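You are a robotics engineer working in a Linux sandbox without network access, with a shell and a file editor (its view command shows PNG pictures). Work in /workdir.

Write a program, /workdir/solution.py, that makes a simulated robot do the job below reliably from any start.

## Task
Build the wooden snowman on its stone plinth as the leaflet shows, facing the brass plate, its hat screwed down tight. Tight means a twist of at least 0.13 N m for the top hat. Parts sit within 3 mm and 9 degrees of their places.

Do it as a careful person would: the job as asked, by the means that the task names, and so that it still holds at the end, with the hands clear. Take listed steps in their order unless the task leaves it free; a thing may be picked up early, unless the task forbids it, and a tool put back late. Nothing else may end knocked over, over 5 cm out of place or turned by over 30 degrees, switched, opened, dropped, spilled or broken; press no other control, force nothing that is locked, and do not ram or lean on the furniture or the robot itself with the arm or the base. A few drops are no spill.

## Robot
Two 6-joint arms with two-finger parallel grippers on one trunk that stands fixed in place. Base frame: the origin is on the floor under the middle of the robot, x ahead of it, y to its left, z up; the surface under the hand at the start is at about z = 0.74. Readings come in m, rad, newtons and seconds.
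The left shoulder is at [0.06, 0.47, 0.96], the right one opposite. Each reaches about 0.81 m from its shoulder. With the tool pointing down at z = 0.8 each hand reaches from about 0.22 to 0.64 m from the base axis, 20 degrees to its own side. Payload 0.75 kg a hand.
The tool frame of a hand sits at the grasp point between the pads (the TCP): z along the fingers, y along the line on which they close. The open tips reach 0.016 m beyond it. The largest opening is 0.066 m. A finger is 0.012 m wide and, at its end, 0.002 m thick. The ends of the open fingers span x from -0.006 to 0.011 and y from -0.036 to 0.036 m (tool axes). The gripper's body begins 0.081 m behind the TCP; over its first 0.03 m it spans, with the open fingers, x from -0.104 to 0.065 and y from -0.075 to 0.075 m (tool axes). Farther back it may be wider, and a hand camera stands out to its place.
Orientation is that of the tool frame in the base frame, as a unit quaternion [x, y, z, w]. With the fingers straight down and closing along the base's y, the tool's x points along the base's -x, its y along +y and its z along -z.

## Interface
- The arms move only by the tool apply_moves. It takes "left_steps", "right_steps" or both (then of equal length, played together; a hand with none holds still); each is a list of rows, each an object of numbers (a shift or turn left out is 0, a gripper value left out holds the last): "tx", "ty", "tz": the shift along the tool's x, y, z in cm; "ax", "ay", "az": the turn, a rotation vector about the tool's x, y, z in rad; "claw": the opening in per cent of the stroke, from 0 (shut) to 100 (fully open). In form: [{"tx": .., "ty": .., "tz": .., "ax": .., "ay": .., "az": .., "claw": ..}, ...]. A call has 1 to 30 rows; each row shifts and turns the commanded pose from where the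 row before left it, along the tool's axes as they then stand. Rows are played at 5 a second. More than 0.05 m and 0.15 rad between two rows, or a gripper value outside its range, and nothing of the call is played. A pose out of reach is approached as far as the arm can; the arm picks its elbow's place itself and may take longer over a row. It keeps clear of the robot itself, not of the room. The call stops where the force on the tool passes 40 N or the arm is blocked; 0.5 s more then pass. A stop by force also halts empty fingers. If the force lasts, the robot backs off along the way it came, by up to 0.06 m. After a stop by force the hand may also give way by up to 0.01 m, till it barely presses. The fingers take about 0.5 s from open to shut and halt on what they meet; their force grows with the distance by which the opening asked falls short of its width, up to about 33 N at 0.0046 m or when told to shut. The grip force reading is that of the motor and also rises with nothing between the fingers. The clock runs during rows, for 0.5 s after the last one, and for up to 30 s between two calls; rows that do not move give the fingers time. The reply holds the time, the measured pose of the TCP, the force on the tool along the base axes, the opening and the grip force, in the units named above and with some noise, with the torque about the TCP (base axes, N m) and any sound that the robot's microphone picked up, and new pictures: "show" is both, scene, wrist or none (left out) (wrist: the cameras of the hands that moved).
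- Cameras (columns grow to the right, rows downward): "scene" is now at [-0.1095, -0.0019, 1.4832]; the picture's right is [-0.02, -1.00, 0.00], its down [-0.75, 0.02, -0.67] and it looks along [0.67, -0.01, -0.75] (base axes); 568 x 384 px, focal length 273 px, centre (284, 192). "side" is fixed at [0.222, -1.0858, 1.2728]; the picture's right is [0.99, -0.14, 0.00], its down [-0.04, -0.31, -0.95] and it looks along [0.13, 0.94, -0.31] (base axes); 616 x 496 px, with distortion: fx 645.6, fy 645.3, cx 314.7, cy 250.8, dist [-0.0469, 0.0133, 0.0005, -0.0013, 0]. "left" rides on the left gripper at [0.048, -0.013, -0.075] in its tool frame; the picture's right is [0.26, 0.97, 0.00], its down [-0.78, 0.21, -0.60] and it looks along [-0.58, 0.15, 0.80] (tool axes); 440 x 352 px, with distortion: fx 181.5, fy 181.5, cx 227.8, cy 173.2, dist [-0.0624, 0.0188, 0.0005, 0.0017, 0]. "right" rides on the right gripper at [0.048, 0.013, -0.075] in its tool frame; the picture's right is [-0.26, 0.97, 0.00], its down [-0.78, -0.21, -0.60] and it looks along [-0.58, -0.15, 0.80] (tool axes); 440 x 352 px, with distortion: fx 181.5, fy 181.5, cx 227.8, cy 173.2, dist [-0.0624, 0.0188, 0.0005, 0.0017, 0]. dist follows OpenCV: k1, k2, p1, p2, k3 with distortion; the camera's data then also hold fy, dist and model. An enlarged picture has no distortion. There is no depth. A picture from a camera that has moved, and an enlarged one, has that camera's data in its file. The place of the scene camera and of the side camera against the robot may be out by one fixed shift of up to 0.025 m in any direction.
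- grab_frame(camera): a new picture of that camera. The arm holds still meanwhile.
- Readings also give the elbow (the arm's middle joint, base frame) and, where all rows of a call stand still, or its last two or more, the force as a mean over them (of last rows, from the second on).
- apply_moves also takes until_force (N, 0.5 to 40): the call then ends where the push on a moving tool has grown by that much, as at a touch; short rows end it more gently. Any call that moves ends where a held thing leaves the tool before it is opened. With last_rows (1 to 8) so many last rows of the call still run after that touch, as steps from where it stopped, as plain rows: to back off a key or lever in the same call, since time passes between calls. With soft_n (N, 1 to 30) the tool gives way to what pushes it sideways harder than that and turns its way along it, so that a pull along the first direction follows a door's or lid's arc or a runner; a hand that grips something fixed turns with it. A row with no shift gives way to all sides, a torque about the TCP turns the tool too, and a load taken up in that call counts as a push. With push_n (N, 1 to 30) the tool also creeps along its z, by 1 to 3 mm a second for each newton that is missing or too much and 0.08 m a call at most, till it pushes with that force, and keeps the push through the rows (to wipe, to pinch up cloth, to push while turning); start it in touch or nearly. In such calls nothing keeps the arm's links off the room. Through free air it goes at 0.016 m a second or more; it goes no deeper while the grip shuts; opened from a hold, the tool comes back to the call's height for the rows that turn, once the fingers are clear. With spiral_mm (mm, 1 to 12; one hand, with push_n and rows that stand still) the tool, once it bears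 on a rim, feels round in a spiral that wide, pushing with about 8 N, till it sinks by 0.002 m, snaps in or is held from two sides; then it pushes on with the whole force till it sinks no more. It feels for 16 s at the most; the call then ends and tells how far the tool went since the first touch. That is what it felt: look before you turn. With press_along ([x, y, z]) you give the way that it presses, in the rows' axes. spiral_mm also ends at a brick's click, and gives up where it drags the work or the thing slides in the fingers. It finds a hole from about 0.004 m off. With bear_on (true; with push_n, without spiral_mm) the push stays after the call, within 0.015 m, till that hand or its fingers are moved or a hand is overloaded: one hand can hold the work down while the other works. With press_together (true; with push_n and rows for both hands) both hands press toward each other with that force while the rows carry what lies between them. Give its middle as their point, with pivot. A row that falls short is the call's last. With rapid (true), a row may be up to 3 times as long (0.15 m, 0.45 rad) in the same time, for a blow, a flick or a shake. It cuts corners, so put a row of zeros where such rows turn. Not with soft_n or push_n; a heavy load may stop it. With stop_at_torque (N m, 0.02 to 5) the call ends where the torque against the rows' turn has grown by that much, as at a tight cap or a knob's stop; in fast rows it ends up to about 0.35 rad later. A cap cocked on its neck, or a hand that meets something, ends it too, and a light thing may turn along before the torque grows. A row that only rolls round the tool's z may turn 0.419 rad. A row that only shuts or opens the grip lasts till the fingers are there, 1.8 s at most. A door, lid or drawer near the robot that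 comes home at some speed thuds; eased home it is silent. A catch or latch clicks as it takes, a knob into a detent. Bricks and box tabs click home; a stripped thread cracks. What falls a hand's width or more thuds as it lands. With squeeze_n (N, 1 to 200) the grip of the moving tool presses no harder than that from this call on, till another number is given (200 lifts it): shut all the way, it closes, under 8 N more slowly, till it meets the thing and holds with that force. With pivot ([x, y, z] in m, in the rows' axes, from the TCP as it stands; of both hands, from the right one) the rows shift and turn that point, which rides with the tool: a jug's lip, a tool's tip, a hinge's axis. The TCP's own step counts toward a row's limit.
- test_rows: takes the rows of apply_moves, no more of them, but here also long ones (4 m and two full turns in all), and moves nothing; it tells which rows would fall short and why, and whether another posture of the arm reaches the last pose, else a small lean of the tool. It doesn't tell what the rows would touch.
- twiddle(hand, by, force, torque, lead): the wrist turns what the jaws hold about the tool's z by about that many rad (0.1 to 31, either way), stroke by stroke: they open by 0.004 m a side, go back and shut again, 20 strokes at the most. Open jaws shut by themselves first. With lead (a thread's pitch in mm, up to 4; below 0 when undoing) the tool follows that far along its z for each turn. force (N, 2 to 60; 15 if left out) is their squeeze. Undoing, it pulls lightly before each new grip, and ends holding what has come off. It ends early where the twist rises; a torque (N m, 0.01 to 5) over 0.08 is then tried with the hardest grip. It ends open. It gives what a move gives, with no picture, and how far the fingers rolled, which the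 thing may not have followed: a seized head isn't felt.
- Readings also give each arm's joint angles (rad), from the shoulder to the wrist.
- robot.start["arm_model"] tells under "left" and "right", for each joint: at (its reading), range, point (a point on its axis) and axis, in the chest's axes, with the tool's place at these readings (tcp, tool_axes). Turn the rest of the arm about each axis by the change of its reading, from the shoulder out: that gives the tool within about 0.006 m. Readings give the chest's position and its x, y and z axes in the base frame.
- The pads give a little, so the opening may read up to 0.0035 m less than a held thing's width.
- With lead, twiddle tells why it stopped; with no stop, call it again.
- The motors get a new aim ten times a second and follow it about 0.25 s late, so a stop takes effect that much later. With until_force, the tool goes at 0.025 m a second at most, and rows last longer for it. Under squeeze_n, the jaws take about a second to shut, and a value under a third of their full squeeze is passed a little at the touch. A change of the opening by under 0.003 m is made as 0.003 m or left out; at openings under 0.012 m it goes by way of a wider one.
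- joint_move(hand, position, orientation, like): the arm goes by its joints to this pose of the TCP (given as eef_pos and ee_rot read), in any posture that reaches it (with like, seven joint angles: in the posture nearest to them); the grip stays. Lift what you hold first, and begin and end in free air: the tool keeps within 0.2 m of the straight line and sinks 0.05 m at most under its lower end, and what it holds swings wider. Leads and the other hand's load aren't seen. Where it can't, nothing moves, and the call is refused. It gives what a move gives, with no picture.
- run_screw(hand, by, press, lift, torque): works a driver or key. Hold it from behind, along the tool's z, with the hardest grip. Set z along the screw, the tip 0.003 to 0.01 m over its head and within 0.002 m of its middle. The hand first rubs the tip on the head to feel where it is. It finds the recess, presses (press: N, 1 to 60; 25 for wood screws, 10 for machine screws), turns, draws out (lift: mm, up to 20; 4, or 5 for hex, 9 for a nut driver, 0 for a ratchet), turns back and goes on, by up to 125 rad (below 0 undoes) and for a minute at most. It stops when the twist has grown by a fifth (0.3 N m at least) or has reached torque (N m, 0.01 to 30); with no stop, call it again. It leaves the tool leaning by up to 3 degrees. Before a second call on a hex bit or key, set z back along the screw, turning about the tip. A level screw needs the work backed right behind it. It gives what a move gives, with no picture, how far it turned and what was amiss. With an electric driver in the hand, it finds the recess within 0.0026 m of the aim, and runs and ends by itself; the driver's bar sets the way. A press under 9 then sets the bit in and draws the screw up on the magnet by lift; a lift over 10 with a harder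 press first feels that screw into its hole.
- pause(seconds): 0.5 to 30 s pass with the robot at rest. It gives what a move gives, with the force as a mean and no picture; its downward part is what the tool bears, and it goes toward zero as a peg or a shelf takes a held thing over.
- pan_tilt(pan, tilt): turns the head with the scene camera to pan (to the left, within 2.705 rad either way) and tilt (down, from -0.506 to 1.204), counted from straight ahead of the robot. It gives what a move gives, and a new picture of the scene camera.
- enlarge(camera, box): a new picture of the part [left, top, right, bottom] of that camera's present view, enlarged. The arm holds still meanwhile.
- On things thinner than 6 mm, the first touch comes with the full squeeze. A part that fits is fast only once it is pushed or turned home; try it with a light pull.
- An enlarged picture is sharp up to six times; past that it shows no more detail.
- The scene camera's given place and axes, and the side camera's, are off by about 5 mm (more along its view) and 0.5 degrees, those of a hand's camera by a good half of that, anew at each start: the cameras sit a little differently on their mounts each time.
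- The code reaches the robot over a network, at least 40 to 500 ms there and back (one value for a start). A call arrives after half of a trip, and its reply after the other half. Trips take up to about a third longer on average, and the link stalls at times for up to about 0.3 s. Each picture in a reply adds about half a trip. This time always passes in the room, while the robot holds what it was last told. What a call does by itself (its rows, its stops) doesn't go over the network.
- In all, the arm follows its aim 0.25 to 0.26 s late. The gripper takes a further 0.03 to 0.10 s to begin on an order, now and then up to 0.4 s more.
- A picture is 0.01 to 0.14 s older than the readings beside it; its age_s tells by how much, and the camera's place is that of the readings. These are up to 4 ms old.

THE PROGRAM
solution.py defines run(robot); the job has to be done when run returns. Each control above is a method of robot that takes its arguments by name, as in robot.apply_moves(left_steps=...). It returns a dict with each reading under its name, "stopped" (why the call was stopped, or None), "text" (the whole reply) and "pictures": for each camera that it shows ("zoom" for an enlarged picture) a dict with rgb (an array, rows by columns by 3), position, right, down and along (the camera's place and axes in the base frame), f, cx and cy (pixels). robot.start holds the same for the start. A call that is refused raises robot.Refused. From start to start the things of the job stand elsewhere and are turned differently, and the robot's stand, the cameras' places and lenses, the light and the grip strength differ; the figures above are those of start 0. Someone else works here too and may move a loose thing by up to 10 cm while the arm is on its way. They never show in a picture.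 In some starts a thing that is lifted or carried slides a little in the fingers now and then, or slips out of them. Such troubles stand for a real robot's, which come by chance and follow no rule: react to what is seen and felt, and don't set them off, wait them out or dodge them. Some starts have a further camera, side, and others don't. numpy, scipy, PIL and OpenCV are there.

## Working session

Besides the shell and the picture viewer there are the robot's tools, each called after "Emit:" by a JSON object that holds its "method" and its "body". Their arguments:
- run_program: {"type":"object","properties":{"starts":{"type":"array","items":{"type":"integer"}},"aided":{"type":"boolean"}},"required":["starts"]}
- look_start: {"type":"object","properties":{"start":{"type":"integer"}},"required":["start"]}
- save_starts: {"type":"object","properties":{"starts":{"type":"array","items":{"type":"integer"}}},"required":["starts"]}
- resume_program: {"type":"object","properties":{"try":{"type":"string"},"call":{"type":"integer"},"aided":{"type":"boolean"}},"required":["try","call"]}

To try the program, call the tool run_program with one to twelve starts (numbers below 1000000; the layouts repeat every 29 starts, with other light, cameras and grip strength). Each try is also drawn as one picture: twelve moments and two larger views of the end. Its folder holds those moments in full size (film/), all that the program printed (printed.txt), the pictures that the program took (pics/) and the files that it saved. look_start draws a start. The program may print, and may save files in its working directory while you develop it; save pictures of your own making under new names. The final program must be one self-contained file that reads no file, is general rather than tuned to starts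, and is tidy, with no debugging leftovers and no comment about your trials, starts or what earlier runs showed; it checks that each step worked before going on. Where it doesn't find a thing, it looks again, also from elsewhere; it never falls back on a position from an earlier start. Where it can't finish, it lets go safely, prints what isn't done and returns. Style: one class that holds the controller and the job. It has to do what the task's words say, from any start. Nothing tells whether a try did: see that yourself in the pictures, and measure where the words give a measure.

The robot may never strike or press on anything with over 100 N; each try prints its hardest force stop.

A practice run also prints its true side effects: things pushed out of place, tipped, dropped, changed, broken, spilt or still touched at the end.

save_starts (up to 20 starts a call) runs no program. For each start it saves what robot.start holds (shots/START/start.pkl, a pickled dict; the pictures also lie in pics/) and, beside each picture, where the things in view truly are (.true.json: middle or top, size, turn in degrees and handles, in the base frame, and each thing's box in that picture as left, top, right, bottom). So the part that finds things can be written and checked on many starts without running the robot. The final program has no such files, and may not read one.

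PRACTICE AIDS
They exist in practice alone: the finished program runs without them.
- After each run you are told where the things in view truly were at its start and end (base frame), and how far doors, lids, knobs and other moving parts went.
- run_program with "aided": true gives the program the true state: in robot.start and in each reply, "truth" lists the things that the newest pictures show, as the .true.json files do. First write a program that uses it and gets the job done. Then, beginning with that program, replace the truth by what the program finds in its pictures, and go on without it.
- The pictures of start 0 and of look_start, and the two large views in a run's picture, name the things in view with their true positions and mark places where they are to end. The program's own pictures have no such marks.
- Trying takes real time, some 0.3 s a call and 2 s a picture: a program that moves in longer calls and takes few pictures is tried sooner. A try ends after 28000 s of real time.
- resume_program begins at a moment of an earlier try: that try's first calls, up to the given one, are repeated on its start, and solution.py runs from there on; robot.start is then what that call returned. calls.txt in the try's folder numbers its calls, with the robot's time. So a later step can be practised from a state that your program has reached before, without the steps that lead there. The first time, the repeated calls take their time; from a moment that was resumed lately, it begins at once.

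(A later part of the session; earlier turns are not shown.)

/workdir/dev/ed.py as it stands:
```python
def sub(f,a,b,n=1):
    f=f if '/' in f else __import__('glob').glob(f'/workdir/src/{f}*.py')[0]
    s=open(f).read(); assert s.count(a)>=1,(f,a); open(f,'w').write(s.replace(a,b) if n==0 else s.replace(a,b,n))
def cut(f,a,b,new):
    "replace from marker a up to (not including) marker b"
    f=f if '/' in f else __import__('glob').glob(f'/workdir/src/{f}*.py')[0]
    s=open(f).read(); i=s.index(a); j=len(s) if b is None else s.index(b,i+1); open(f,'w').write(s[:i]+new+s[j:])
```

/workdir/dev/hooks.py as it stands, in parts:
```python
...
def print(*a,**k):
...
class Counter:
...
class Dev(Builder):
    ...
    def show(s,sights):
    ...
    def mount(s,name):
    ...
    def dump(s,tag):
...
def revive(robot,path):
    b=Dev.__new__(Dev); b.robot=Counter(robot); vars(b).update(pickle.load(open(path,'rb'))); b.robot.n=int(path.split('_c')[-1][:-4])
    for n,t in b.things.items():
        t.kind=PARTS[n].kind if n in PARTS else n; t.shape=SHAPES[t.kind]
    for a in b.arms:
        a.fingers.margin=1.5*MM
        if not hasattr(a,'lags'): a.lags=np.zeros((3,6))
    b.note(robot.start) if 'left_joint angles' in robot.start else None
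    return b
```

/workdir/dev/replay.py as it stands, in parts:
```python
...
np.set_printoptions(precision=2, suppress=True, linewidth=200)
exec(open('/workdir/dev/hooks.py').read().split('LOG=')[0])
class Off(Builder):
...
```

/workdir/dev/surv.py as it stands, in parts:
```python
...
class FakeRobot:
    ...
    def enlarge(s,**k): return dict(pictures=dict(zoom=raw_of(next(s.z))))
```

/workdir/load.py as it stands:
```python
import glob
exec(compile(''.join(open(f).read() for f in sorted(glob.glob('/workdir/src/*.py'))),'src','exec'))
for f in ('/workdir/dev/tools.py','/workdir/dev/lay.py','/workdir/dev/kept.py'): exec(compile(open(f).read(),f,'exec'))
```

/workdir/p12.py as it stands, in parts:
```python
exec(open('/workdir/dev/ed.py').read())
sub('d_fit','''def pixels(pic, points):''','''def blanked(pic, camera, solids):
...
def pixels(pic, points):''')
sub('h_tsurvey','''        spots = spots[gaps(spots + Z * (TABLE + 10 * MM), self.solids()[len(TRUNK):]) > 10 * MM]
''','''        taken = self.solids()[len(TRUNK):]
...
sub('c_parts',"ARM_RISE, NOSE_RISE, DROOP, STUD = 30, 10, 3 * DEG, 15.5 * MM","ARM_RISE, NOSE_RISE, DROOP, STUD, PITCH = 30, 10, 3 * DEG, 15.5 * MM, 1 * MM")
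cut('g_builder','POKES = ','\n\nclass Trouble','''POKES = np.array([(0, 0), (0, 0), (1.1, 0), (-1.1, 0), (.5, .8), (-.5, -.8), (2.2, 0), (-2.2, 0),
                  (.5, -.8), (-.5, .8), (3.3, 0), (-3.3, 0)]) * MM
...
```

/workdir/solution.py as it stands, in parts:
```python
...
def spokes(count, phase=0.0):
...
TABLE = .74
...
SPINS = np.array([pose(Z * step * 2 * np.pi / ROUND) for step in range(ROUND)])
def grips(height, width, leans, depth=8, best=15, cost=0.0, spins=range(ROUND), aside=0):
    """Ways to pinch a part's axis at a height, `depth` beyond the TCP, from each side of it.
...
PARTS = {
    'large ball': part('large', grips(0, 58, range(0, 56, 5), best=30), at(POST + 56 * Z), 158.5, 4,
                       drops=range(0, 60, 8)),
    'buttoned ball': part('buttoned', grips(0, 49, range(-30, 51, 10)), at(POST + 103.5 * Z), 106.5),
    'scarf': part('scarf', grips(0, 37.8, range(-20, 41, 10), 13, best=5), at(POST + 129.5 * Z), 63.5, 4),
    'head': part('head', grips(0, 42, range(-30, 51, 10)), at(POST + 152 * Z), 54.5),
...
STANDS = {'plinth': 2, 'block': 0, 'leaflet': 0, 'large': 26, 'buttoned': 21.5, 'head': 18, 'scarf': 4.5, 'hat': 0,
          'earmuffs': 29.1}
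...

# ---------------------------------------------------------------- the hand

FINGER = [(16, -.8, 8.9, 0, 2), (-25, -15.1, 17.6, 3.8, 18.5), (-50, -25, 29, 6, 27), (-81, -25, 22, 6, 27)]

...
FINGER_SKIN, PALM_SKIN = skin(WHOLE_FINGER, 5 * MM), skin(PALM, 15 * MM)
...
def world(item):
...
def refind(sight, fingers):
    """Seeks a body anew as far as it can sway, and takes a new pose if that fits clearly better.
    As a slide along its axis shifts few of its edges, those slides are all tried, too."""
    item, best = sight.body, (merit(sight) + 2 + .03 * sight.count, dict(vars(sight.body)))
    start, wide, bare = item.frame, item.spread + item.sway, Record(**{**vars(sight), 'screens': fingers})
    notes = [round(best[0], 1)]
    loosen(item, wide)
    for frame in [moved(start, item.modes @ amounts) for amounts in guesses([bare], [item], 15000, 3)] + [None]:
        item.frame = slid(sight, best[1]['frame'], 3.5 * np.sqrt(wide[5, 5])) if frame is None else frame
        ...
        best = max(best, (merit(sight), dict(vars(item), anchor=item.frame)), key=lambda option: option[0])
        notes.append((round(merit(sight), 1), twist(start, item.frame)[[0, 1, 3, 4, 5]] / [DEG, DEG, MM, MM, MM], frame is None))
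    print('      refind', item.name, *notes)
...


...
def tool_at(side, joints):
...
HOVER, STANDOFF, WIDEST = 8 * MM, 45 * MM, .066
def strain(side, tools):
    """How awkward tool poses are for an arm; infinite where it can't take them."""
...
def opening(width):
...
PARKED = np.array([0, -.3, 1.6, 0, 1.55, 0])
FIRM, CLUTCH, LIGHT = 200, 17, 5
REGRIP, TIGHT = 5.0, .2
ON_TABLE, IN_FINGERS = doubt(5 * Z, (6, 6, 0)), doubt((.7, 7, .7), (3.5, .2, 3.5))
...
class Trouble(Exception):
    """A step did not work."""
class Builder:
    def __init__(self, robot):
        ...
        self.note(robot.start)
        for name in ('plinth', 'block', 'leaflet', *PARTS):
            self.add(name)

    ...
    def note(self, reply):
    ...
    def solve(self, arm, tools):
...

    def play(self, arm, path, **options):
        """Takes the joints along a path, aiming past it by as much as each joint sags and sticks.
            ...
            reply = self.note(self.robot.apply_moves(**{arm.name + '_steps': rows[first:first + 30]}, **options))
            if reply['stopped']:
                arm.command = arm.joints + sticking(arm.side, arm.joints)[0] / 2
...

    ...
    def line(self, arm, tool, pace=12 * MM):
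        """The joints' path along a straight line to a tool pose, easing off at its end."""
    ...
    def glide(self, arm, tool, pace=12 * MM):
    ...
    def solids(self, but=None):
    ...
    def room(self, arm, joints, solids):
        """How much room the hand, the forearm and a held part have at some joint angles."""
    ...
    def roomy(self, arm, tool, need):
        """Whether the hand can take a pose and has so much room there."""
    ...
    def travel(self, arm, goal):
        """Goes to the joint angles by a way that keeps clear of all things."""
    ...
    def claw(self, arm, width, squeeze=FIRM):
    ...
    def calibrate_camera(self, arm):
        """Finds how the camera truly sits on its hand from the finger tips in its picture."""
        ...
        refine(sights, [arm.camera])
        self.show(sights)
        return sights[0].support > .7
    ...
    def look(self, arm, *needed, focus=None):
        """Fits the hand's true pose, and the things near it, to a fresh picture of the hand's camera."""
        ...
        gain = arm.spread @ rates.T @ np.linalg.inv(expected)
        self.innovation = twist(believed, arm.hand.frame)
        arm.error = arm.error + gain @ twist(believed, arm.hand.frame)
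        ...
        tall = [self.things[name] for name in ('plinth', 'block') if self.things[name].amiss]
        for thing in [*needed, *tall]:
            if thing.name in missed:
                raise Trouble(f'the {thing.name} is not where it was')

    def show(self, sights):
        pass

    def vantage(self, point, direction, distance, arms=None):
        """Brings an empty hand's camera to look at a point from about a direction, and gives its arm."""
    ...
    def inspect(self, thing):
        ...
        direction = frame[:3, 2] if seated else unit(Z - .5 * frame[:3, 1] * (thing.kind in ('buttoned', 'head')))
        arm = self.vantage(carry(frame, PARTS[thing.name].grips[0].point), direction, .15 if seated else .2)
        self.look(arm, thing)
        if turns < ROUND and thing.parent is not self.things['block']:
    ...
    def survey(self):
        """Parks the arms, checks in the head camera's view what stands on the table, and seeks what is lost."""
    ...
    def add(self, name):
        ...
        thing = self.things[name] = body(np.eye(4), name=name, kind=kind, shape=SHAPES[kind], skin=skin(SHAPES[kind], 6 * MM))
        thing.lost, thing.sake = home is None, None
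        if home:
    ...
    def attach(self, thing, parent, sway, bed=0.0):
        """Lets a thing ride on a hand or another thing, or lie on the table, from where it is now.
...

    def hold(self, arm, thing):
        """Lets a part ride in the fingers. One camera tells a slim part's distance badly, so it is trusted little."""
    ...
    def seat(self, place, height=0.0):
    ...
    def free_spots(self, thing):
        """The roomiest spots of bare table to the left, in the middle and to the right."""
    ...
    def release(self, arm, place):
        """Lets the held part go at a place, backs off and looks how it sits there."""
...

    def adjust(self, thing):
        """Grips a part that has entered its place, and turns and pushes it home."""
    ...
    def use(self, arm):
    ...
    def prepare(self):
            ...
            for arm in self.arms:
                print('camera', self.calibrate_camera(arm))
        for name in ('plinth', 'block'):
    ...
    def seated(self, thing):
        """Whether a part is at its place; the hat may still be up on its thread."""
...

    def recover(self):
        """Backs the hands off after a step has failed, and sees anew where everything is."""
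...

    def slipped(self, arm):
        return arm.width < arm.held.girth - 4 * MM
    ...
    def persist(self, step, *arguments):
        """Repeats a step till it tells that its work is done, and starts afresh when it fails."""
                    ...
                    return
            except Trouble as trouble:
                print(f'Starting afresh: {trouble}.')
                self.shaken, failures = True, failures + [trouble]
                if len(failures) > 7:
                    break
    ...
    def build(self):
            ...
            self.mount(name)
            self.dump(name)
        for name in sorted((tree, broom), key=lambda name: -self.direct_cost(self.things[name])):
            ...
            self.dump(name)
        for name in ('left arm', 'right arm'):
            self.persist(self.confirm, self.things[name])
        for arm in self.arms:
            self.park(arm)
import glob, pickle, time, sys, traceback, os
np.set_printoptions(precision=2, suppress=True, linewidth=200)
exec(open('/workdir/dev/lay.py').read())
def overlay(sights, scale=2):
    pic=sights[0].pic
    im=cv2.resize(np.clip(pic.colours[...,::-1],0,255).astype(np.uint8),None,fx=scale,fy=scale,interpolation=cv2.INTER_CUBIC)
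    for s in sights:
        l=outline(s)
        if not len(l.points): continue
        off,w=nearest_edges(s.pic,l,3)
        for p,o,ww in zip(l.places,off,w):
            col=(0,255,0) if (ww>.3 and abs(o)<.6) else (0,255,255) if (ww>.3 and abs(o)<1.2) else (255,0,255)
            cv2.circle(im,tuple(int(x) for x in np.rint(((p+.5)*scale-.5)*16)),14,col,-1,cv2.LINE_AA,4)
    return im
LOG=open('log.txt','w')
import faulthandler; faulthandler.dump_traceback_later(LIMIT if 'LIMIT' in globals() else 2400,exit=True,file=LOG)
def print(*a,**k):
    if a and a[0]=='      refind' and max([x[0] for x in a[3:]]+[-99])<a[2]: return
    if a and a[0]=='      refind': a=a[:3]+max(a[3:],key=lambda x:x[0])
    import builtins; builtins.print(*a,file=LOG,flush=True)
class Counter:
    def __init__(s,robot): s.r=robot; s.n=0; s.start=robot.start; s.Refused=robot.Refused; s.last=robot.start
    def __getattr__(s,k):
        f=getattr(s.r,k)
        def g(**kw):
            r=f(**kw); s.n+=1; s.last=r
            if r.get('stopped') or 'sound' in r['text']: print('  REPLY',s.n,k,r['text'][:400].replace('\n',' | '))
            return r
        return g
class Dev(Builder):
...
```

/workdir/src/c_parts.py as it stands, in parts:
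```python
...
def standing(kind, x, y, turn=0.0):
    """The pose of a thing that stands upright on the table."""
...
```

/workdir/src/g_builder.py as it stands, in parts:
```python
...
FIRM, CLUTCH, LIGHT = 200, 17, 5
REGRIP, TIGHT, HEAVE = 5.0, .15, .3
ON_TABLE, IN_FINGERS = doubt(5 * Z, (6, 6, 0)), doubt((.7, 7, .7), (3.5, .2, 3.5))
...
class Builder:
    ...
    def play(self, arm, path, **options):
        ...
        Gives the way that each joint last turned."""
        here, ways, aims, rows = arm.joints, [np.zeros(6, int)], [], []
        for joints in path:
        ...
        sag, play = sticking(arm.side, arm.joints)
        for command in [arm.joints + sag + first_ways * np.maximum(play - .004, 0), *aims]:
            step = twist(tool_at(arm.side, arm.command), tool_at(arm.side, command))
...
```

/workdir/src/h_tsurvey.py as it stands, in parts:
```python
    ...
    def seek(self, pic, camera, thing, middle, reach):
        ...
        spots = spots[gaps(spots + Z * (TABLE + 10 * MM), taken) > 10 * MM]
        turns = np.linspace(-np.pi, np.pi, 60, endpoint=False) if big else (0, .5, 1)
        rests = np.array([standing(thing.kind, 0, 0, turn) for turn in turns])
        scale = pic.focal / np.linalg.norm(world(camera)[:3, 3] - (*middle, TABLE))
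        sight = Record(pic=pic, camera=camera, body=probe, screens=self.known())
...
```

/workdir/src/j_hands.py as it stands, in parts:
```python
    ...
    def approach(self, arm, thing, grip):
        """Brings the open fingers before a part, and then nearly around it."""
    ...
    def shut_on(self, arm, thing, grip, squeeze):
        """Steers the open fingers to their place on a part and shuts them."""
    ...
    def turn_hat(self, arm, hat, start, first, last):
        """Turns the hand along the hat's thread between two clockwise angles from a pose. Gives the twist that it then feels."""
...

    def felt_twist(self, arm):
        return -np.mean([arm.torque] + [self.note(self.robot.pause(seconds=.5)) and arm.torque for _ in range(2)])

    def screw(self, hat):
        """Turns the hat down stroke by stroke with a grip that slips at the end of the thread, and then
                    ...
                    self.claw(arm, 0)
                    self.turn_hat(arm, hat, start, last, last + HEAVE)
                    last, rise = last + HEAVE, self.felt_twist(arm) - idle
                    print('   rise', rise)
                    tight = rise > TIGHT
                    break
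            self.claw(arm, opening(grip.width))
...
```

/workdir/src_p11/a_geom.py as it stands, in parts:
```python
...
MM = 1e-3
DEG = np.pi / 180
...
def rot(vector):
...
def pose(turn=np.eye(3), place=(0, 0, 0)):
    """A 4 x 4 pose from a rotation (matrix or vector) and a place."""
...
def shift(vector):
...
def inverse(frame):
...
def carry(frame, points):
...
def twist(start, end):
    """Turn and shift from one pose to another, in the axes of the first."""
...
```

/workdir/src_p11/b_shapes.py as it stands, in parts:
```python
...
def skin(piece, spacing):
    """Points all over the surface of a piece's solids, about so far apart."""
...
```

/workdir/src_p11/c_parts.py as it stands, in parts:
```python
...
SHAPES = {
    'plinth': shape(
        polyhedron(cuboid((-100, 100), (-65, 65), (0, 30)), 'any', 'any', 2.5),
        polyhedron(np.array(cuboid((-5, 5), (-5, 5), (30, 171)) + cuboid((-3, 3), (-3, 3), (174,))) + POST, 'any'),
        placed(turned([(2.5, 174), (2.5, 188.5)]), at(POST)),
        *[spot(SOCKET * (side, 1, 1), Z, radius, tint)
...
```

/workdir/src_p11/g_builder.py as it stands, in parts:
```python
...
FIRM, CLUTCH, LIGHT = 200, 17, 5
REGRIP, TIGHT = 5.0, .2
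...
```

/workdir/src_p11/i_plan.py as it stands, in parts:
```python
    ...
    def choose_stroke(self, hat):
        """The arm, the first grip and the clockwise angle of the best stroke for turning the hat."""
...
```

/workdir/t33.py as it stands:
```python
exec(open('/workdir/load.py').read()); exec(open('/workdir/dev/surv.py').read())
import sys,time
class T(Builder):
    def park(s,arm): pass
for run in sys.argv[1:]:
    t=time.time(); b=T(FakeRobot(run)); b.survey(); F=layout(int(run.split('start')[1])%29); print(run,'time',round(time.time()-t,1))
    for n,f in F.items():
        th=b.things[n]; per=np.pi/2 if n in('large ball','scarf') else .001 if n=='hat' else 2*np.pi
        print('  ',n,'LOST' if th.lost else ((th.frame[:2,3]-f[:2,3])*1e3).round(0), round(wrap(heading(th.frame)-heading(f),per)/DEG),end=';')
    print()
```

View /workdir/m.png

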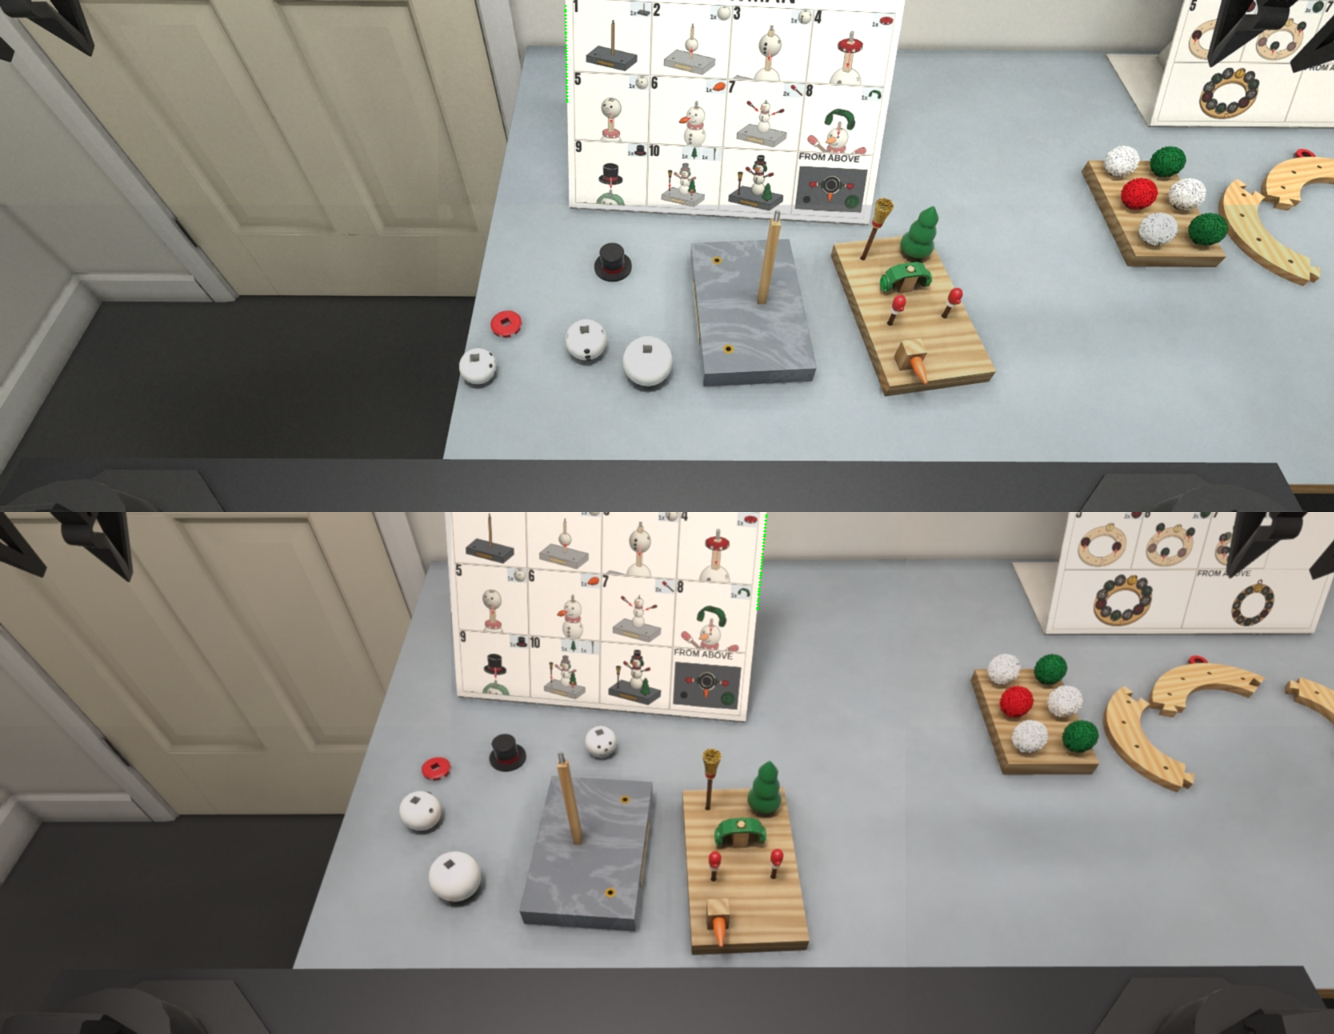

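```bash
cd /workdir; cat > p13.py <<'EOF'
exec(open('/workdir/dev/ed.py').read())
sub('h_tsurvey','''        turns = np.linspace(-np.pi, np.pi, 60, endpoint=False) if big else (0, .5, 1)
        rests = np.array([standing(thing.kind, 0, 0, turn) for turn in turns])
''','''        turns = range(-135, -44, 3) if thing.kind == 'leaflet' else range(0, 360, 6) if big else (0, 30, 60)
        rests = np.array([standing(thing.kind, 0, 0, turn * DEG) for turn in turns])
''')
EOF
python3 p13.py; python3 t34.py 036_start30 036_start41 036_start36 036_start40| grep -v -e "seek [^l]" -e large; python3 t19.py | grep -v "^seek [^pl]" | grep -v "seek large" | cut -c1-250
```

```text
seek leaflet [0.73, 0.88, 0.73, 0.49, 0.85, 0.64, 0.51, 0.49, 0.41, 0.44, 0.41, 0.54]
[ 0.68 -0.08  0.74] -94.15161938373723
224
seek leaflet [0.91]
[0.74 0.11 0.74] -96.93710932277476
211
seek leaflet [0.9]
[0.78 0.1  0.74] -88.4694648699346
220
seek leaflet [0.89, 0.69, 0.96]
[0.77 0.03 0.74] -83.65422105079051
223
seek plinth [0.99]
seek leaflet [0.83, 0.69, 0.8, 0.53, 0.81, 0.78, 0.53, 0.31, 0.32, 0.38, 0.66, 0.3]
0 time 12.7 dz 0.0186
      plinth [  3. -19.] 0;      large ball [  7. -17.] -3;      buttoned ball [  7. -17.] -1;      head [  7. -17.] 0;      scarf [  7. -18.] 1;      hat [  7. -19.] 0;      block [  3. -19.] -1;
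seek plinth [0.33, 0.28, 0.4, 0.4, 0.3, 0.26, 0.29, 0.35, 0.36, 0.34, 0.25, 0.26]
seek leaflet [0.9, 0.64, 0.79, 0.49, 0.77, 0.76, 0.72, 0.57, 0.21, 0.75, 0.22, 0.43]
seek plinth [0.93]
1 time 14.2 dz 0.0042
      plinth [-9.  4.] -1;      large ball [-9.  5.] 2;      buttoned ball [-8.  4.] -1;      head [-7.  5.] 0;      scarf [-7.  4.] 2;      hat [-8.  4.] 0;      block [-10.   4.] 0;      leaflet [-5.  2.] 0;
seek plinth [0.38, 0.46, 0.97]
seek leaflet [0.86, 0.7, 1.0]
4 time 12.6 dz 0.0066
      plinth [-9.  6.] -1;      large ball [-9.  7.] -4;      buttoned ball [-9.  5.] 3;      head [-9.  7.] 0;      scarf [-10.   6.] 5;      hat [-9.  7.] 0;      block [-11.   6.] -1;      leaflet [-9.  4.] 0;
seek plinth [0.94]
seek leaflet [0.89, 0.82, 0.97]
7 time 13.5 dz 0.009
      plinth [12. -1.] 0;      large ball [11. -1.] 3;      buttoned ball [11. -1.] -1;      head [12. -2.] -2;      scarf [11. -1.] 0;      hat [10. -1.] 0;      block [11. -1.] 0;      leaflet [12. -1.] 0;
seek plinth [0.96]
seek leaflet [0.9]
8 time 14.0 dz 0.0034
      plinth [-5.  7.] 0;      large ball [-5.  6.] 9;      buttoned ball [-4.  6.] 0;      head [-4.  5.] 0;      scarf [-5.  6.] 3;      hat [-5.  6.] 0;      block [-5.  7.] 0;
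seek plinth [0.93]
seek leaflet [0.9]
11 time 14.3 dz 0.0032
      plinth [13. -6.] 1;      large ball [13. -5.] -3;      buttoned ball [13. -5.] 3;      head [14. -5.] -2;      scarf [12. -5.] 2;      hat [15. -4.] 0;      block [16. -6.] 1;
seek plinth [0.59, 0.33, 0.48, 0.43, 0.48, 0.95]
seek leaflet [0.89, 0.72, 0.87, 0.78, 0.53, 0.29, 0.36, 0.76, 0.77, 0.5, 0.58, 0.39]
12 time 14.0 dz -0.0072
      plinth [-23.   7.] 0;      large ball [-21.   8.] -1;      buttoned ball [-20.   7.] 1;      head [-22.   5.] 0;      scarf [-20.   6.] -2;      hat [-21.   6.] 0;      block [-23.   8.] 0;      leaflet [-17.   3.] -1;
seek plinth [0.96]
seek leaflet [0.94]
15 time 14.7 dz 0.0061
      plinth [12.  5.] 0;      large ball [9. 5.] 3;      buttoned ball [9. 4.] 0;      head [10.  4.] -5;      scarf [9. 5.] 4;      hat [10.  4.] 0;      block [10.  4.] 0;
seek plinth [0.92]
seek leaflet [0.9, 0.73, 0.85, 0.75, 0.24, 0.8, 0.5, 0.3, 0.39, 0.36, 0.39, 0.64]
18 time 14.1 dz 0.0124
      plinth [ -1. -13.] 0;      large ball [ -2. -14.] -1;      buttoned ball [ -2. -13.] -1;      head [ -2. -13.] 1;      scarf [ -4. -14.] 7;      hat [ -2. -12.] 0;      block [ -3. -13.] 0;
```

```bash
cd /workdir; cat > p14.py <<'EOF'
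exec(open('/workdir/dev/ed.py').read())
import re,glob
sub('g_builder',"for name in ('plinth', 'block', 'leaflet', *PARTS):","for name in ('block', 'leaflet', 'plinth', *PARTS):")
cut('g_builder','        for command in [arm.joints + sag','            if reply[','''        commands = [arm.command]
        for aim in [arm.joints + sag + first_ways * np.maximum(play - .004, 0), *aims]:
            step = twist(tool_at(arm.side, commands[-1]), tool_at(arm.side, aim))
            parts = 1 + int(max(np.linalg.norm(step[:3]) / .14, np.linalg.norm(step[3:]) / .046))
            commands += list(np.linspace(commands[-1], aim, parts + 1)[1:])
        commands.append(commands[-1])
        for first in range(0, len(commands) - 1, 30):
            batch = commands[first:first + 31]
            steps = [twist(tool_at(arm.side, start), tool_at(arm.side, end)) for start, end in zip(batch, batch[1:])]
            rows = [dict(zip(ROW_KEYS, (step * (1, 1, 1, 100, 100, 100)).tolist())) for step in steps]
            reply, arm.command = self.note(self.robot.apply_moves(**{arm.name + '_steps': rows})), batch[-1]
''')
sub('g_builder',"here, ways, aims, rows = arm.joints, [np.zeros(6, int)], [], []","here, ways, aims = arm.joints, [np.zeros(6, int)], []")
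sub('g_builder',"def play(self, arm, path, **options):","def play(self, arm, path):")
sub('g_builder',"FIRM, CLUTCH, LIGHT","ROW_KEYS = ('ax', 'ay', 'az', 'tx', 'ty', 'tz')\nFIRM, CLUTCH, LIGHT")
# misses
sub('i_plan',"thing.lost, thing.sake = home is None, None","thing.lost, thing.sake, thing.misses = home is None, None, 0")
sub('h_see','''        for thing in [*needed, *tall]:
            if thing.name in missed:
''','''        for thing in [*needed, *tall]:
            thing.misses = (thing.misses + 1) * (thing.name in missed)
            if thing.misses:
''')
sub('h_see','''        arm = self.vantage(carry(frame, PARTS[thing.name].grips[0].point), direction, .15 if seated else .2)
''','''        direction = rot(spokes(3)[thing.misses % 3] * 25 * DEG * (thing.misses > 0)) @ direction
        arm = self.vantage(carry(frame, PARTS[thing.name].grips[0].point), direction, .15 if seated else .2)
''')
sub('j_hands','''    def adjust(self, thing):''','''    def set_down(self, arm):
        """Lays the held part on a free spot of the table, where it will have to be sought anew."""
        thing, options = arm.held, []
        finger = FINGER_SKIN + Y * opening(arm.width) / 2
        points = np.vstack([carry(thing.frame, thing.skin), finger, finger * (1, -1, 1)])
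        rests = resting(thing.kind)
        for spot, (rank, rest), spin in itertools.product(self.free_spots(thing), enumerate(rests), SPINS):
            tool = shift((*spot, 0)) @ spin @ rest @ inverse(thing.frame)
            drop = max(TABLE + 2 * MM - carry(tool, points)[:, 2].min(), 0)
            tool = shift(Z * drop) @ tool
            options.append((strain(arm.side, tool) + drop / MM + rank / len(rests), tool))
        for _, tool in sorted(options, key=lambda option: option[0])[:100]:
            if self.roomy(arm, tool, 1.5 * MM) and self.roomy(arm, shift(Z * STANDOFF) @ tool, 10 * MM):
                self.use(arm)
                self.travel(arm, self.solve(arm, shift(Z * STANDOFF) @ tool))
                self.look(arm)
                self.play(arm, self.line(arm, tool))
                self.claw(arm, opening(arm.width))
                self.lose(thing)
                return self.glide(arm, arm.hand.frame @ shift(-Z * STANDOFF))
        raise Trouble(f'no room to lay the {thing.name} down')

    def adjust(self, thing):''')
sub('i_plan','''    def hold(self, arm, thing):''','''    def lose(self, thing):
        self.attach(thing, None, ON_TABLE)
        thing.lost, thing.amiss, thing.misses = True, False, 0
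        for arm in self.arms:
            if arm.held is thing:
                arm.held = arm.place = None

    def hold(self, arm, thing):''')
sub('c_parts','''

# ---------------------------------------------------------------- the hand''','''

def resting(kind):
    """The poses in which a part can lie on the table at the origin, but for a turn about the vertical."""
    if kind in STANDS:
        return [standing(kind, 0, 0)]
    return [pose(Y * np.pi / 2, Z * (TABLE + 7 * MM))]


# ---------------------------------------------------------------- the hand''')
cut('k_job','    def recover(self):','    def slipped','''    def free(self, arm):
        """Takes a hand back from where its work has failed; with its part, unless that has slipped home or out."""
        thing, place = arm.held, arm.place
        if thing and place and twist(self.seat(place), world(thing))[5] < place.entry - 6 * MM and self.slipped(arm):
            self.release(arm, place)
        elif thing and arm.width < 3 * MM:
            print('DROPPED', thing.name)  #D
            self.lose(thing)
        elif thing and place:
            arm.place = None
            self.play(arm, self.line(arm, self.seat(place, place.entry + 2 * HOVER) @ inverse(thing.frame), 4 * MM))
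        if not arm.held and self.room(arm, arm.joints, self.solids()) < 15 * MM:
            self.claw(arm, opening(arm.width))
            self.glide(arm, arm.hand.frame @ shift(-Z * STANDOFF))

    def recover(self):
        """Frees the hands after a step has failed, and sees anew where everything is.
        A part that was missed is allowed more sway, and at last given up for lost."""
        for arm in self.arms:
            self.free(arm)
            if arm.held and arm.held.misses > 3:
                self.set_down(arm)
        for thing in self.known():
            if thing.misses > 3:
                self.lose(thing)
            elif thing.misses and thing.parent:
                thing.sway = thing.sway * 2.5
        self.survey()

''')
sub('k_job',"except Trouble as trouble:","except (Trouble, ValueError, self.robot.Refused) as trouble:")
sub('k_job',"""                print(f'Starting afresh: {trouble}.')
""","""                print(f'Starting afresh: {trouble}.')
                print(traceback.format_exc() if not isinstance(trouble, Trouble) else '')  #D
""")
cut('k_job',"        for name in ('left arm', 'right arm'):",None,'''        for name in ('left arm', 'right arm'):
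            self.persist(self.confirm, self.things[name])
        for name in PARTS:
            self.mount(name)

    def withdraw(self):
        """Lays down whatever the hands still hold, and parks them. Tells that this is done."""
        for arm in self.arms:
            self.free(arm)
            if arm.held:
                self.set_down(arm)
        for arm in self.arms:
            self.park(arm)
        return True

    def work(self):
        """Does the job as far as it can, takes the hands clear, and says what is left."""
        for stage in (self.build, lambda: self.persist(self.withdraw)):
            try:
                self.shaken = False
                stage()
            except Trouble as trouble:
                print(f'Giving up: {trouble}.')
        known = self.known()
        left = [f'the {name} is not at its place' for name in PARTS
                if self.things[name] not in known or not self.seated(self.things[name])]
        left += [] if self.tight else ['the hat is not screwed tight']
        print('Not done: ' + '; '.join(left) + '.' if left else 'The snowman is built and its hat is tight.')


def run(robot):
    Builder(robot).work()
''')
# mark debug lines
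for f in glob.glob('/workdir/src/*.py'):
    out=[]
    for l in open(f).read().split('\n'):
        t=l.strip()
        if t.startswith("print('camera'"): l=l.replace("print('camera', self.calibrate_camera(arm))","self.calibrate_camera(arm)")
        elif not l.endswith('#D') and (t.startswith("print('") and not t.startswith("print('Not done") or t.startswith(('self.dump(','self.show(','self.innovation','notes = ','notes.append'))): l+='  #D'
        out.append(l)
    open(f,'w').write('\n'.join(out))
sub('h_see','''    def show(self, sights):
        pass

''','')
EOF
python3 p14.py; grep -n -A6 "^class Record\|^Record" src/*.py | head -20; head -22 src/a_geom.py
cat > mk.sh <<'EOF'
#!/bin/bash
cd /workdir; if [ -z "$1" ]; then cat src/*.py | grep -v '#D$' > solution.py; else cat src/*.py dev/hooks.py dev/$1.py > solution.py; fi; python3 -c "import ast;ast.parse(open('/workdir/solution.py').read())"
EOF
cat > dev/full.py <<'EOF'
def run(robot):
    b=Dev(Counter(robot)); t0=time.time()
    try: b.work()
    except Exception: print(traceback.format_exc())
    print('END',time.time()-t0,b.robot.n,[n for n in PARTS if not b.seated(b.things[n])],b.tight)
EOF
cat >> load.py <<'EOF'
Builder.show=lambda s,x:None; Builder.dump=lambda s,x:None
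import traceback
EOF
python3 t19.py | grep -v "^seek [^pb]" | grep -v "seek but" | cut -c1-150 | grep -v "     plinth"; python3 t33.py 036_start30 036_start41 | grep -v "^seek [^pb]"
```

```text
"""Builds the wooden snowman on its stone plinth, as the leaflet shows.

The joints' readings are degrees off, so every grip and every fit is steered by sight: the
outlines of measured shapes are laid over the pictures of the hand cameras and the head camera.
"""
import itertools
from types import SimpleNamespace as Record

import cv2
import numpy as np
from scipy.spatial import ConvexHull
from scipy.spatial.transform import Rotation

MM = 1e-3
DEG = np.pi / 180
X, Y, Z = np.eye(3)


# ---------------------------------------------------------------- poses

def rot(vector):
    return cv2.Rodrigues(np.asarray(vector, float))[0]
seek block [0.81, 0.8, 0.3, 0.32, 0.56, 0.46, 0.27, 0.3, 0.24, 0.27, 0.23, 0.16]
seek plinth [0.98]
0 time 13.2 dz 0.0202
seek block [0.86, 0.38, 0.85, 0.48, 0.32, 0.35, 0.85, 0.28, 0.19, 0.23, 0.18, 0.31]
seek plinth [0.93]
1 time 13.0 dz 0.0042
seek block [0.85, 0.84, 0.51, 0.22, 0.5, 0.31, 0.21, 0.51, 0.35, 0.37, 0.33, 0.25]
seek plinth [0.97]
4 time 13.1 dz 0.0058
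seek block [0.83, 0.58, 0.5, 0.28, 0.21, 0.4, 0.16, 0.33, 0.17, 0.21, 0.36, 0.19]
seek plinth [0.94]
7 time 13.8 dz 0.0085
seek block [0.84, 0.49, 0.6, 0.38, 0.38, 0.77, 0.33, 0.35, 0.25, 0.23, 0.35, 0.31]
seek plinth [0.96]
8 time 13.3 dz 0.0032
seek block [0.82, 0.6, 0.52, 0.39, 0.29, 0.35, 0.44, 0.4, 0.34, 0.18, 0.39, 0.2]
seek plinth [0.92]
11 time 14.7 dz 0.0035
seek block [0.86, 0.47, 0.51, 0.41, 0.4, 0.31, 0.31, 0.39, 0.34, 0.18, 0.31, 0.21]
seek plinth [0.95]
12 time 14.1 dz -0.0074
seek block [0.81, 0.46, 0.52, 0.35, 0.82, 0.34, 0.19, 0.34, 0.34, 0.31, 0.29, 0.26]
seek plinth [0.96]
15 time 14.1 dz 0.0077
seek block [0.87, 0.63, 0.46, 0.8, 0.29, 0.28, 0.32, 0.28, 0.25, 0.33, 0.28, 0.26]
seek plinth [0.91]
18 time 13.7 dz 0.0137
seek block [0.86, 0.51, 0.85, 0.85, 0.26, 0.41, 0.38, 0.26, 0.4, 0.21, 0.23, 0.37]
seek plinth [0.97]
seek buttoned ball [0.42, 0.95]
036_start30 time 15.9
   plinth [-8. 12.] -1;   large ball [-8. 13.] 2;   buttoned ball [-7. 12.] -1;   head [-6. 14.] 0;   scarf [-6. 13.] -3;   hat [-7. 12.] 0;   block [-9. 13.] 0;   leaflet [-3. 12.] 0;
seek block [0.86, 0.42, 0.47, 0.42, 0.42, 0.38, 0.2, 0.33, 0.18, 0.35, 0.29, 0.3]
seek plinth [0.9]
seek buttoned ball [0.94]
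036_start41 time 16.6
   plinth [9. 1.] 1;   large ball [8. 1.] 4;   buttoned ball [8. 1.] 1;   head [8. 1.] 0;   scarf [7. 1.] 3;   hat [7. 1.] 0;   block [12.  1.] 1;   leaflet [9. 1.] -1;
```

```bash
cd /workdir; python3 - <<'EOF'
exec(open('/workdir/dev/ed.py').read())
sub('/workdir/dev/hooks.py',"t.kind=PARTS[n].kind if n in PARTS else n; t.shape=SHAPES[t.kind]","t.kind=PARTS[n].kind if n in PARTS else n; t.shape=SHAPES[t.kind]; t.misses=0; t.skin=skin(t.shape,6*MM)")
EOF
cat > dev/e12.py <<'EOF'
def run(robot):
    b=revive(robot,'/workdir/runs/036_start41/state_earmuffs_c368.pkl')
    def truth(tag):
        r=b.robot.enlarge(camera='scene',box=[180,100,400,250]); T=r.get('truth') or []
        T=T['things'] if isinstance(T,dict) else T
        print('TRUTH',tag,[(t['name'][:9],t.get('centre'),t.get('yaw'),{k:v for k,v in t.items() if k not in('name','centre','yaw','size','box','top')}) for t in T if t['name'] in('top hat','stone plinth')])
    old=Dev.turn_hat
    def turn(s,arm,hat,start,a,c):
        t=old(s,arm,hat,start,a,c)
        if c>a: truth(f'{a:.2f}->{c:.2f} tw {t:.2f} F {np.round(s.robot.last.get(arm.name+"_force",[0]),0)}')
        return t
    Dev.turn_hat=turn
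    try:
        b.mount('hat'); b.dump('hat'); truth('done')
        hat=b.things['hat']; arm,grip,sweep=b.choose_stroke(hat); b.approach(arm,hat,grip); b.shut_on(arm,hat,grip,FIRM); st=arm.hand.frame
        print('idle',b.felt_twist(arm))
        A=[0,.05,.1,.2,.3,.5,.8,1.5,2.5]
        for a,c in zip(A,A[1:]):
            b.turn_hat(arm,hat,st,a,c); print('   felt',[round(-(b.note(b.robot.pause(seconds=.5)) and arm.torque),2) for _ in range(5)],b.robot.last[arm.name+'_gripper_force'])
        b.claw(arm,opening(grip.width)); print('open',b.felt_twist(arm))
        b.turn_hat(arm,hat,st,2.5,0); print('back',b.felt_twist(arm)); b.turn_hat(arm,hat,st,0,.3); print('fwd',b.felt_twist(arm))
        b.glide(arm, arm.hand.frame @ shift(-Z * STANDOFF)); b.look(arm,hat)
    except Exception: print(traceback.format_exc())
EOF
./mk.sh e12
```

```text
(no output)
```

Emit:
{"method": "resume_program", "body": {"try": "036_start41", "call": 368, "aided": true}}

```text
start 41: the program ran to its end; ended at 880 s after 218 calls; force stops 0; side effects: none; picture: runs/037_start41/film.png
truly, at the start (base frame, m): stone plinth middle [0.371, 0.11, 0.834], turned -5.0 degrees; large snowball middle [0.327, 0.265, 0.766], turned -44.0 degrees; buttoned snowball middle [0.427, 0.328, 0.762], turned 64.0 degrees; snowman head middle [0.548, 0.11, 0.758], turned -66.0 degrees; scarf ring middle [0.512, 0.33, 0.744], turned -143.0 degrees; earmuff band middle [0.376, -0.07, 0.783], turned -88.0 degrees; carrot nose middle [0.244, -0.04, 0.788], turned -88.0 degrees; mitten arm middle [0.324, -0.037, 0.784], turned -88.0 degrees; mitten arm middle [0.327, -0.107, 0.784], turned -88.0 degrees; toy broom middle [0.426, -0.033, 0.806], turned -88.0 degrees; tall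 fir tree middle [0.431, -0.102, 0.798], turned -88.0 degrees; top hat middle [0.535, 0.237, 0.756], turned 113.0 degrees; trimmings block middle [0.35, -0.071, 0.771], turned -88.0 degrees; leaflet middle [0.72, 0.106, 0.873], turned -97.0 degrees
truly, at the end (base frame, m): stone plinth middle [0.371, 0.11, 0.834], turned -5.0 degrees; large snowball middle [0.372, 0.125, 0.798], turned 85.0 degrees; buttoned snowball middle [0.372, 0.125, 0.845], turned -6.0 degrees; snowman head middle [0.372, 0.124, 0.894], turned -7.0 degrees; scarf ring middle [0.372, 0.124, 0.871], turned -97.0 degrees; earmuff band middle [0.372, 0.124, 0.9], turned 172.0 degrees; carrot nose middle [0.368, 0.093, 0.899], turned -7.0 degrees; mitten arm middle [0.334, 0.129, 0.866], turned 18.0 degrees; mitten arm middle [0.411, 0.121, 0.866], turned 18.0 degrees; toy broom middle [0.42, -0.029, 0.806], turned -86.0 degrees; tall fir tree middle [0.429, -0.098, 0.798], turned -86.0 degrees; top hat middle [0.372, 0.124, 0.932], turned 31.0 degrees; trimmings block middle [0.347, -0.069, 0.771], turned -86.0 degrees; leaflet middle [0.72, 0.106, 0.873], turned -97.0 degrees; big white pom-pom middle [0.53, -0.457, 0.778], turned -90.0 degrees; big green pom-pom middle [0.53, -0.523, 0.778], turned -90.0 degrees
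```

```bash
cd /workdir; grep -e TRUTH -e twist -e rise -e '^hat' -e '^width' -e felt -e idle -e '^open' -e '^back' -e '^fwd' -e Error -e REPLY -e STROKE -e "take off" runs/037_start41/log.txt | sed -e "s/('stone pli', [^)]*), //" | cut -c1-170
```

```text
take off 3 [ 0.03 -0.15 -0.02] [-0.37 -0.39 -0.39]
width 0.0288 0.0305
STROKE 0.5714285714285714 left 0.0 5.497787143782138
take off 3 [ 0.14 -0.02 -0.02] [-0.15  0.21 -0.94]
width 0.0291 0.0305
TRUTH 0.00->1.30 tw 0.06 F [-14.  12.  -0.] [('top hat', [0.372, 0.124, 0.936], 5.0, {'tilt': 0, 'foot_top_z': [0.92, 0.952]})]
   twist 0.06426433992206415 0.05213216996103208
TRUTH 1.30->2.60 tw 0.04 F [-8. 10.  2.] [('top hat', [0.372, 0.124, 0.936], -70.0, {'tilt': 0, 'foot_top_z': [0.92, 0.952]})]
   twist 0.04342633550220387 0.04342633550220387
TRUTH 2.60->3.90 tw 0.07 F [ 17. -15.   0.] [('top hat', [0.372, 0.124, 0.936], -144.0, {'tilt': 0, 'foot_top_z': [0.92, 0.952]})]
   twist 0.0712955872884265 0.05384533771213401
TRUTH 3.90->5.20 tw 0.07 F [ 7. -9. -7.] [('top hat', [0.372, 0.124, 0.935], 141.0, {'tilt': 0, 'foot_top_z': [0.919, 0.951]})]
   twist 0.06640324691167973 0.06426433992206415
hat [-0.25 -0.11 -0.   -0.    0.02  2.9 ]
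take off 3 [-0.1  -0.18  0.1 ] [-0.93  0.52  2.01]
width 0.0296 0.0305
TRUTH 0.00->1.30 tw 0.08 F [-12.  13.   0.] [('top hat', [0.372, 0.124, 0.935], 67.0, {'tilt': 0, 'foot_top_z': [0.919, 0.951]})]
   twist 0.07712075613708176 0.06533379341687194
TRUTH 1.30->2.60 tw 0.06 F [-7. 10.  1.] [('top hat', [0.372, 0.124, 0.935], -8.0, {'tilt': 0, 'foot_top_z': [0.919, 0.951]})]
   twist 0.06304618891762893 0.06426433992206415
TRUTH 2.60->3.90 tw 0.06 F [ 15. -14.  -1.] [('top hat', [0.372, 0.124, 0.935], -82.0, {'tilt': 0, 'foot_top_z': [0.919, 0.951]})]
   twist 0.05521953528927475 0.06365526441984654
TRUTH 3.90->5.20 tw 0.10 F [ 15. -17.  -0.] [('top hat', [0.372, 0.124, 0.935], -157.0, {'tilt': 0, 'foot_top_z': [0.919, 0.951]})]
   twist 0.10260949063411726 0.06426433992206415
hat [-0.33 -0.08 -0.   -0.02  0.06  2.25]
take off 3 [ 0.05  0.15 -0.13] [ 0.08 -1.01 -0.4 ]
width 0.0294 0.0305
TRUTH 0.00->1.30 tw 0.01 F [-11.   9.   0.] [('top hat', [0.372, 0.124, 0.934], 129.0, {'tilt': 0, 'foot_top_z': [0.918, 0.95]})]
   twist 0.01346795834430814 0.06365526441984654
TRUTH 1.30->2.60 tw 0.05 F [-10.  11.   0.] [('top hat', [0.372, 0.124, 0.934], 54.0, {'tilt': 0, 'foot_top_z': [0.918, 0.95]})]
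   twist 0.05221373480407006 0.06304618891762893
TRUTH 2.60->3.90 tw 0.04 F [ 16. -16.  -0.] [('top hat', [0.372, 0.124, 0.934], -19.0, {'tilt': 0, 'foot_top_z': [0.918, 0.95]})]
   twist 0.04350700952135172 0.05913286210345184
TRUTH 3.90->5.20 tw 0.05 F [ 16. -18.   1.] [('top hat', [0.372, 0.124, 0.934], -94.0, {'tilt': 0, 'foot_top_z': [0.918, 0.95]})]
   twist 0.05475800773486083 0.05521953528927475
hat [-0.33  0.   -0.   -0.03  0.08  1.43]
take off 2 [-0.08 -0.1  -0.04] [-0.19 -0.2   0.03]
width 0.0294 0.0305
TRUTH 0.00->1.30 tw 0.00 F [-10.   9.   0.] [('top hat', [0.372, 0.124, 0.934], -168.0, {'tilt': 0, 'foot_top_z': [0.918, 0.95]})]
   twist 0.003572939154273521 0.05498877151206779
TRUTH 1.30->2.60 tw 0.08 F [-1.  3.  6.] [('top hat', [0.372, 0.124, 0.933], 118.0, {'tilt': 0, 'foot_top_z': [0.917, 0.949]})]
   twist 0.08127603740577329 0.05521953528927475
TRUTH 2.60->3.90 tw 0.11 F [ 14. -13.   1.] [('top hat', [0.372, 0.124, 0.933], 43.0, {'tilt': 0, 'foot_top_z': [0.917, 0.949]})]
   twist 0.10850948299580376 0.05913286210345184
TRUTH 3.90->5.20 tw 0.09 F [ 12. -13.  -1.] [('top hat', [0.372, 0.124, 0.933], -31.0, {'tilt': 0, 'foot_top_z': [0.917, 0.949]})]
   twist 0.08679143931504046 0.06304618891762893
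hat [-0.33  0.07 -0.   -0.04  0.1   0.67]
take off 1 [ 0.13 -0.16  0.24] [-0.38 -0.31  0.06]
width 0.0294 0.0305
TRUTH 0.00->1.30 tw 0.06 F [-14.  11.   1.] [('top hat', [0.372, 0.124, 0.933], -105.0, {'tilt': 0, 'foot_top_z': [0.917, 0.949]})]
   twist 0.057650997113731096 0.06034859301568002
TRUTH 1.30->2.60 tw 0.07 F [-10.  12.  -1.] [('top hat', [0.372, 0.124, 0.933], -180.0, {'tilt': 0, 'foot_top_z': [0.916, 0.949]})]
   twist 0.07248392827766204 0.06304618891762893
TRUTH 2.60->3.90 tw 0.04 F [ 16. -15.   1.] [('top hat', [0.372, 0.124, 0.932], 106.0, {'tilt': 0, 'foot_top_z': [0.916, 0.948]})]
   twist 0.039520004715244375 0.06034859301568002
TRUTH 3.90->5.20 tw 0.29 F [  8. -11.  -3.] [('top hat', [0.372, 0.124, 0.932], 51.0, {'tilt': 0, 'foot_top_z': [0.916, 0.948]})]
   twist 0.2852110173576176 0.06304618891762893
TRUTH 5.20->5.50 tw 0.36 F [ 0. -3.  1.] [('top hat', [0.372, 0.124, 0.932], 42.0, {'tilt': 0, 'foot_top_z': [0.916, 0.948]})]
   rise 0.24701429758983018
hat [-0.31  0.13 -0.   -0.03  0.07 -0.17]
TRUTH done [('top hat', [0.372, 0.124, 0.932], 42.0, {'tilt': 0, 'foot_top_z': [0.916, 0.948]})]
STROKE 0.5737470213428417 left 0.0 5.497787143782138
take off 1 [ 0.02  0.16 -0.22] [-0.3  -0.08 -0.34]
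width 0.0286 0.0305
idle -0.015509466826045502
TRUTH 0.00->0.05 tw 0.58 F [-7.  5. -6.] [('top hat', [0.372, 0.124, 0.932], 41.0, {'tilt': 0, 'foot_top_z': [0.916, 0.948]})]
   felt [np.float64(0.48), np.float64(0.4), np.float64(0.37), np.float64(0.3), np.float64(0.28)] 33.2
TRUTH 0.05->0.10 tw 0.65 F [ 3. -5.  1.] [('top hat', [0.372, 0.124, 0.932], 39.0, {'tilt': 0, 'foot_top_z': [0.916, 0.948]})]
   felt [np.float64(0.52), np.float64(0.44), np.float64(0.4), np.float64(0.38), np.float64(0.35)] 33.2
TRUTH 0.10->0.20 tw 0.67 F [-14.  13. -11.] [('top hat', [0.372, 0.124, 0.932], 36.0, {'tilt': 0, 'foot_top_z': [0.916, 0.948]})]
   felt [np.float64(0.61), np.float64(0.53), np.float64(0.49), np.float64(0.44), np.float64(0.34)] 33.0
TRUTH 0.20->0.30 tw 0.44 F [ 10. -12.   8.] [('top hat', [0.372, 0.124, 0.932], 34.0, {'tilt': 0, 'foot_top_z': [0.916, 0.948]})]
   felt [np.float64(0.38), np.float64(0.36), np.float64(0.31), np.float64(0.28), np.float64(0.23)] 32.8
TRUTH 0.30->0.50 tw 0.15 F [-12.  13.  -4.] [('top hat', [0.372, 0.124, 0.932], 33.0, {'tilt': 0, 'foot_top_z': [0.916, 0.948]})]
   felt [np.float64(0.12), np.float64(0.17), np.float64(0.15), np.float64(0.13), np.float64(0.14)] 33.1
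TRUTH 0.50->0.80 tw 0.44 F [-16.  14.  -2.] [('top hat', [0.372, 0.124, 0.932], 33.0, {'tilt': 0, 'foot_top_z': [0.916, 0.948]})]
   felt [np.float64(0.38), np.float64(0.36), np.float64(0.28), np.float64(0.28), np.float64(0.25)] 32.9
TRUTH 0.80->1.50 tw 0.33 F [-12.  15.  -1.] [('top hat', [0.372, 0.124, 0.932], 32.0, {'tilt': 0, 'foot_top_z': [0.916, 0.948]})]
   felt [np.float64(0.29), np.float64(0.24), np.float64(0.24), np.float64(0.23), np.float64(0.21)] 32.4
TRUTH 1.50->2.50 tw 0.38 F [-6.  8. -1.] [('top hat', [0.372, 0.124, 0.932], 32.0, {'tilt': 0, 'foot_top_z': [0.916, 0.948]})]
   felt [np.float64(0.3), np.float64(0.3), np.float64(0.25), np.float64(0.24), np.float64(0.23)] 32.9
open 0.03409554691416939
back -0.06605402060329411
TRUTH 0.00->0.30 tw 0.01 F [-14.  14.  -4.] [('top hat', [0.372, 0.124, 0.932], 31.0, {'tilt': 0, 'foot_top_z': [0.916, 0.948]})]
fwd 0.028698157297760523
```

```bash
cd /workdir; python3 - <<'EOF'
exec(open('/workdir/dev/ed.py').read())
cut('j_hands','    def felt_twist','    def screw','')
sub('j_hands','''                    self.turn_hat(arm, hat, start, last, last + HEAVE)
                    last, rise = last + HEAVE, self.felt_twist(arm) - idle
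''','''                    rise = max(twists[-1], self.turn_hat(arm, hat, start, last, last + HEAVE)) - idle
''')
sub('j_hands','''                    tight = rise > TIGHT
''','''                    last, tight = last + HEAVE, rise > TIGHT
''')
sub('g_builder','5.0, .15, .3','5.0, .19, .2')
EOF
./mk.sh full; cat > rep.sh <<'EOF'
#!/bin/bash
for d in /workdir/runs/$1_start*; do echo "## $(basename $d)"; grep -e ===== -e afresh -e END -e DROPPED -e Error -e Giving -e "Not done" -e REPLY -e "   rise" $d/log.txt | sed -e 's/===== //' -e 's/Starting afresh: /!! /' -e 's/ | left_eef.*//' | awk '/ c [0-9]+ t/{if(!($1$2 in s)){printf "%s ",$1"@"$(NF-2)}; s[$1$2]=1; next}{print "\n   " substr($0,1,150)}' | grep -v '^$'; echo "   pokes missed: $(grep -c MEND $d/log.txt)"; done
EOF
chmod +x rep.sh
```

```text
(no output)
```

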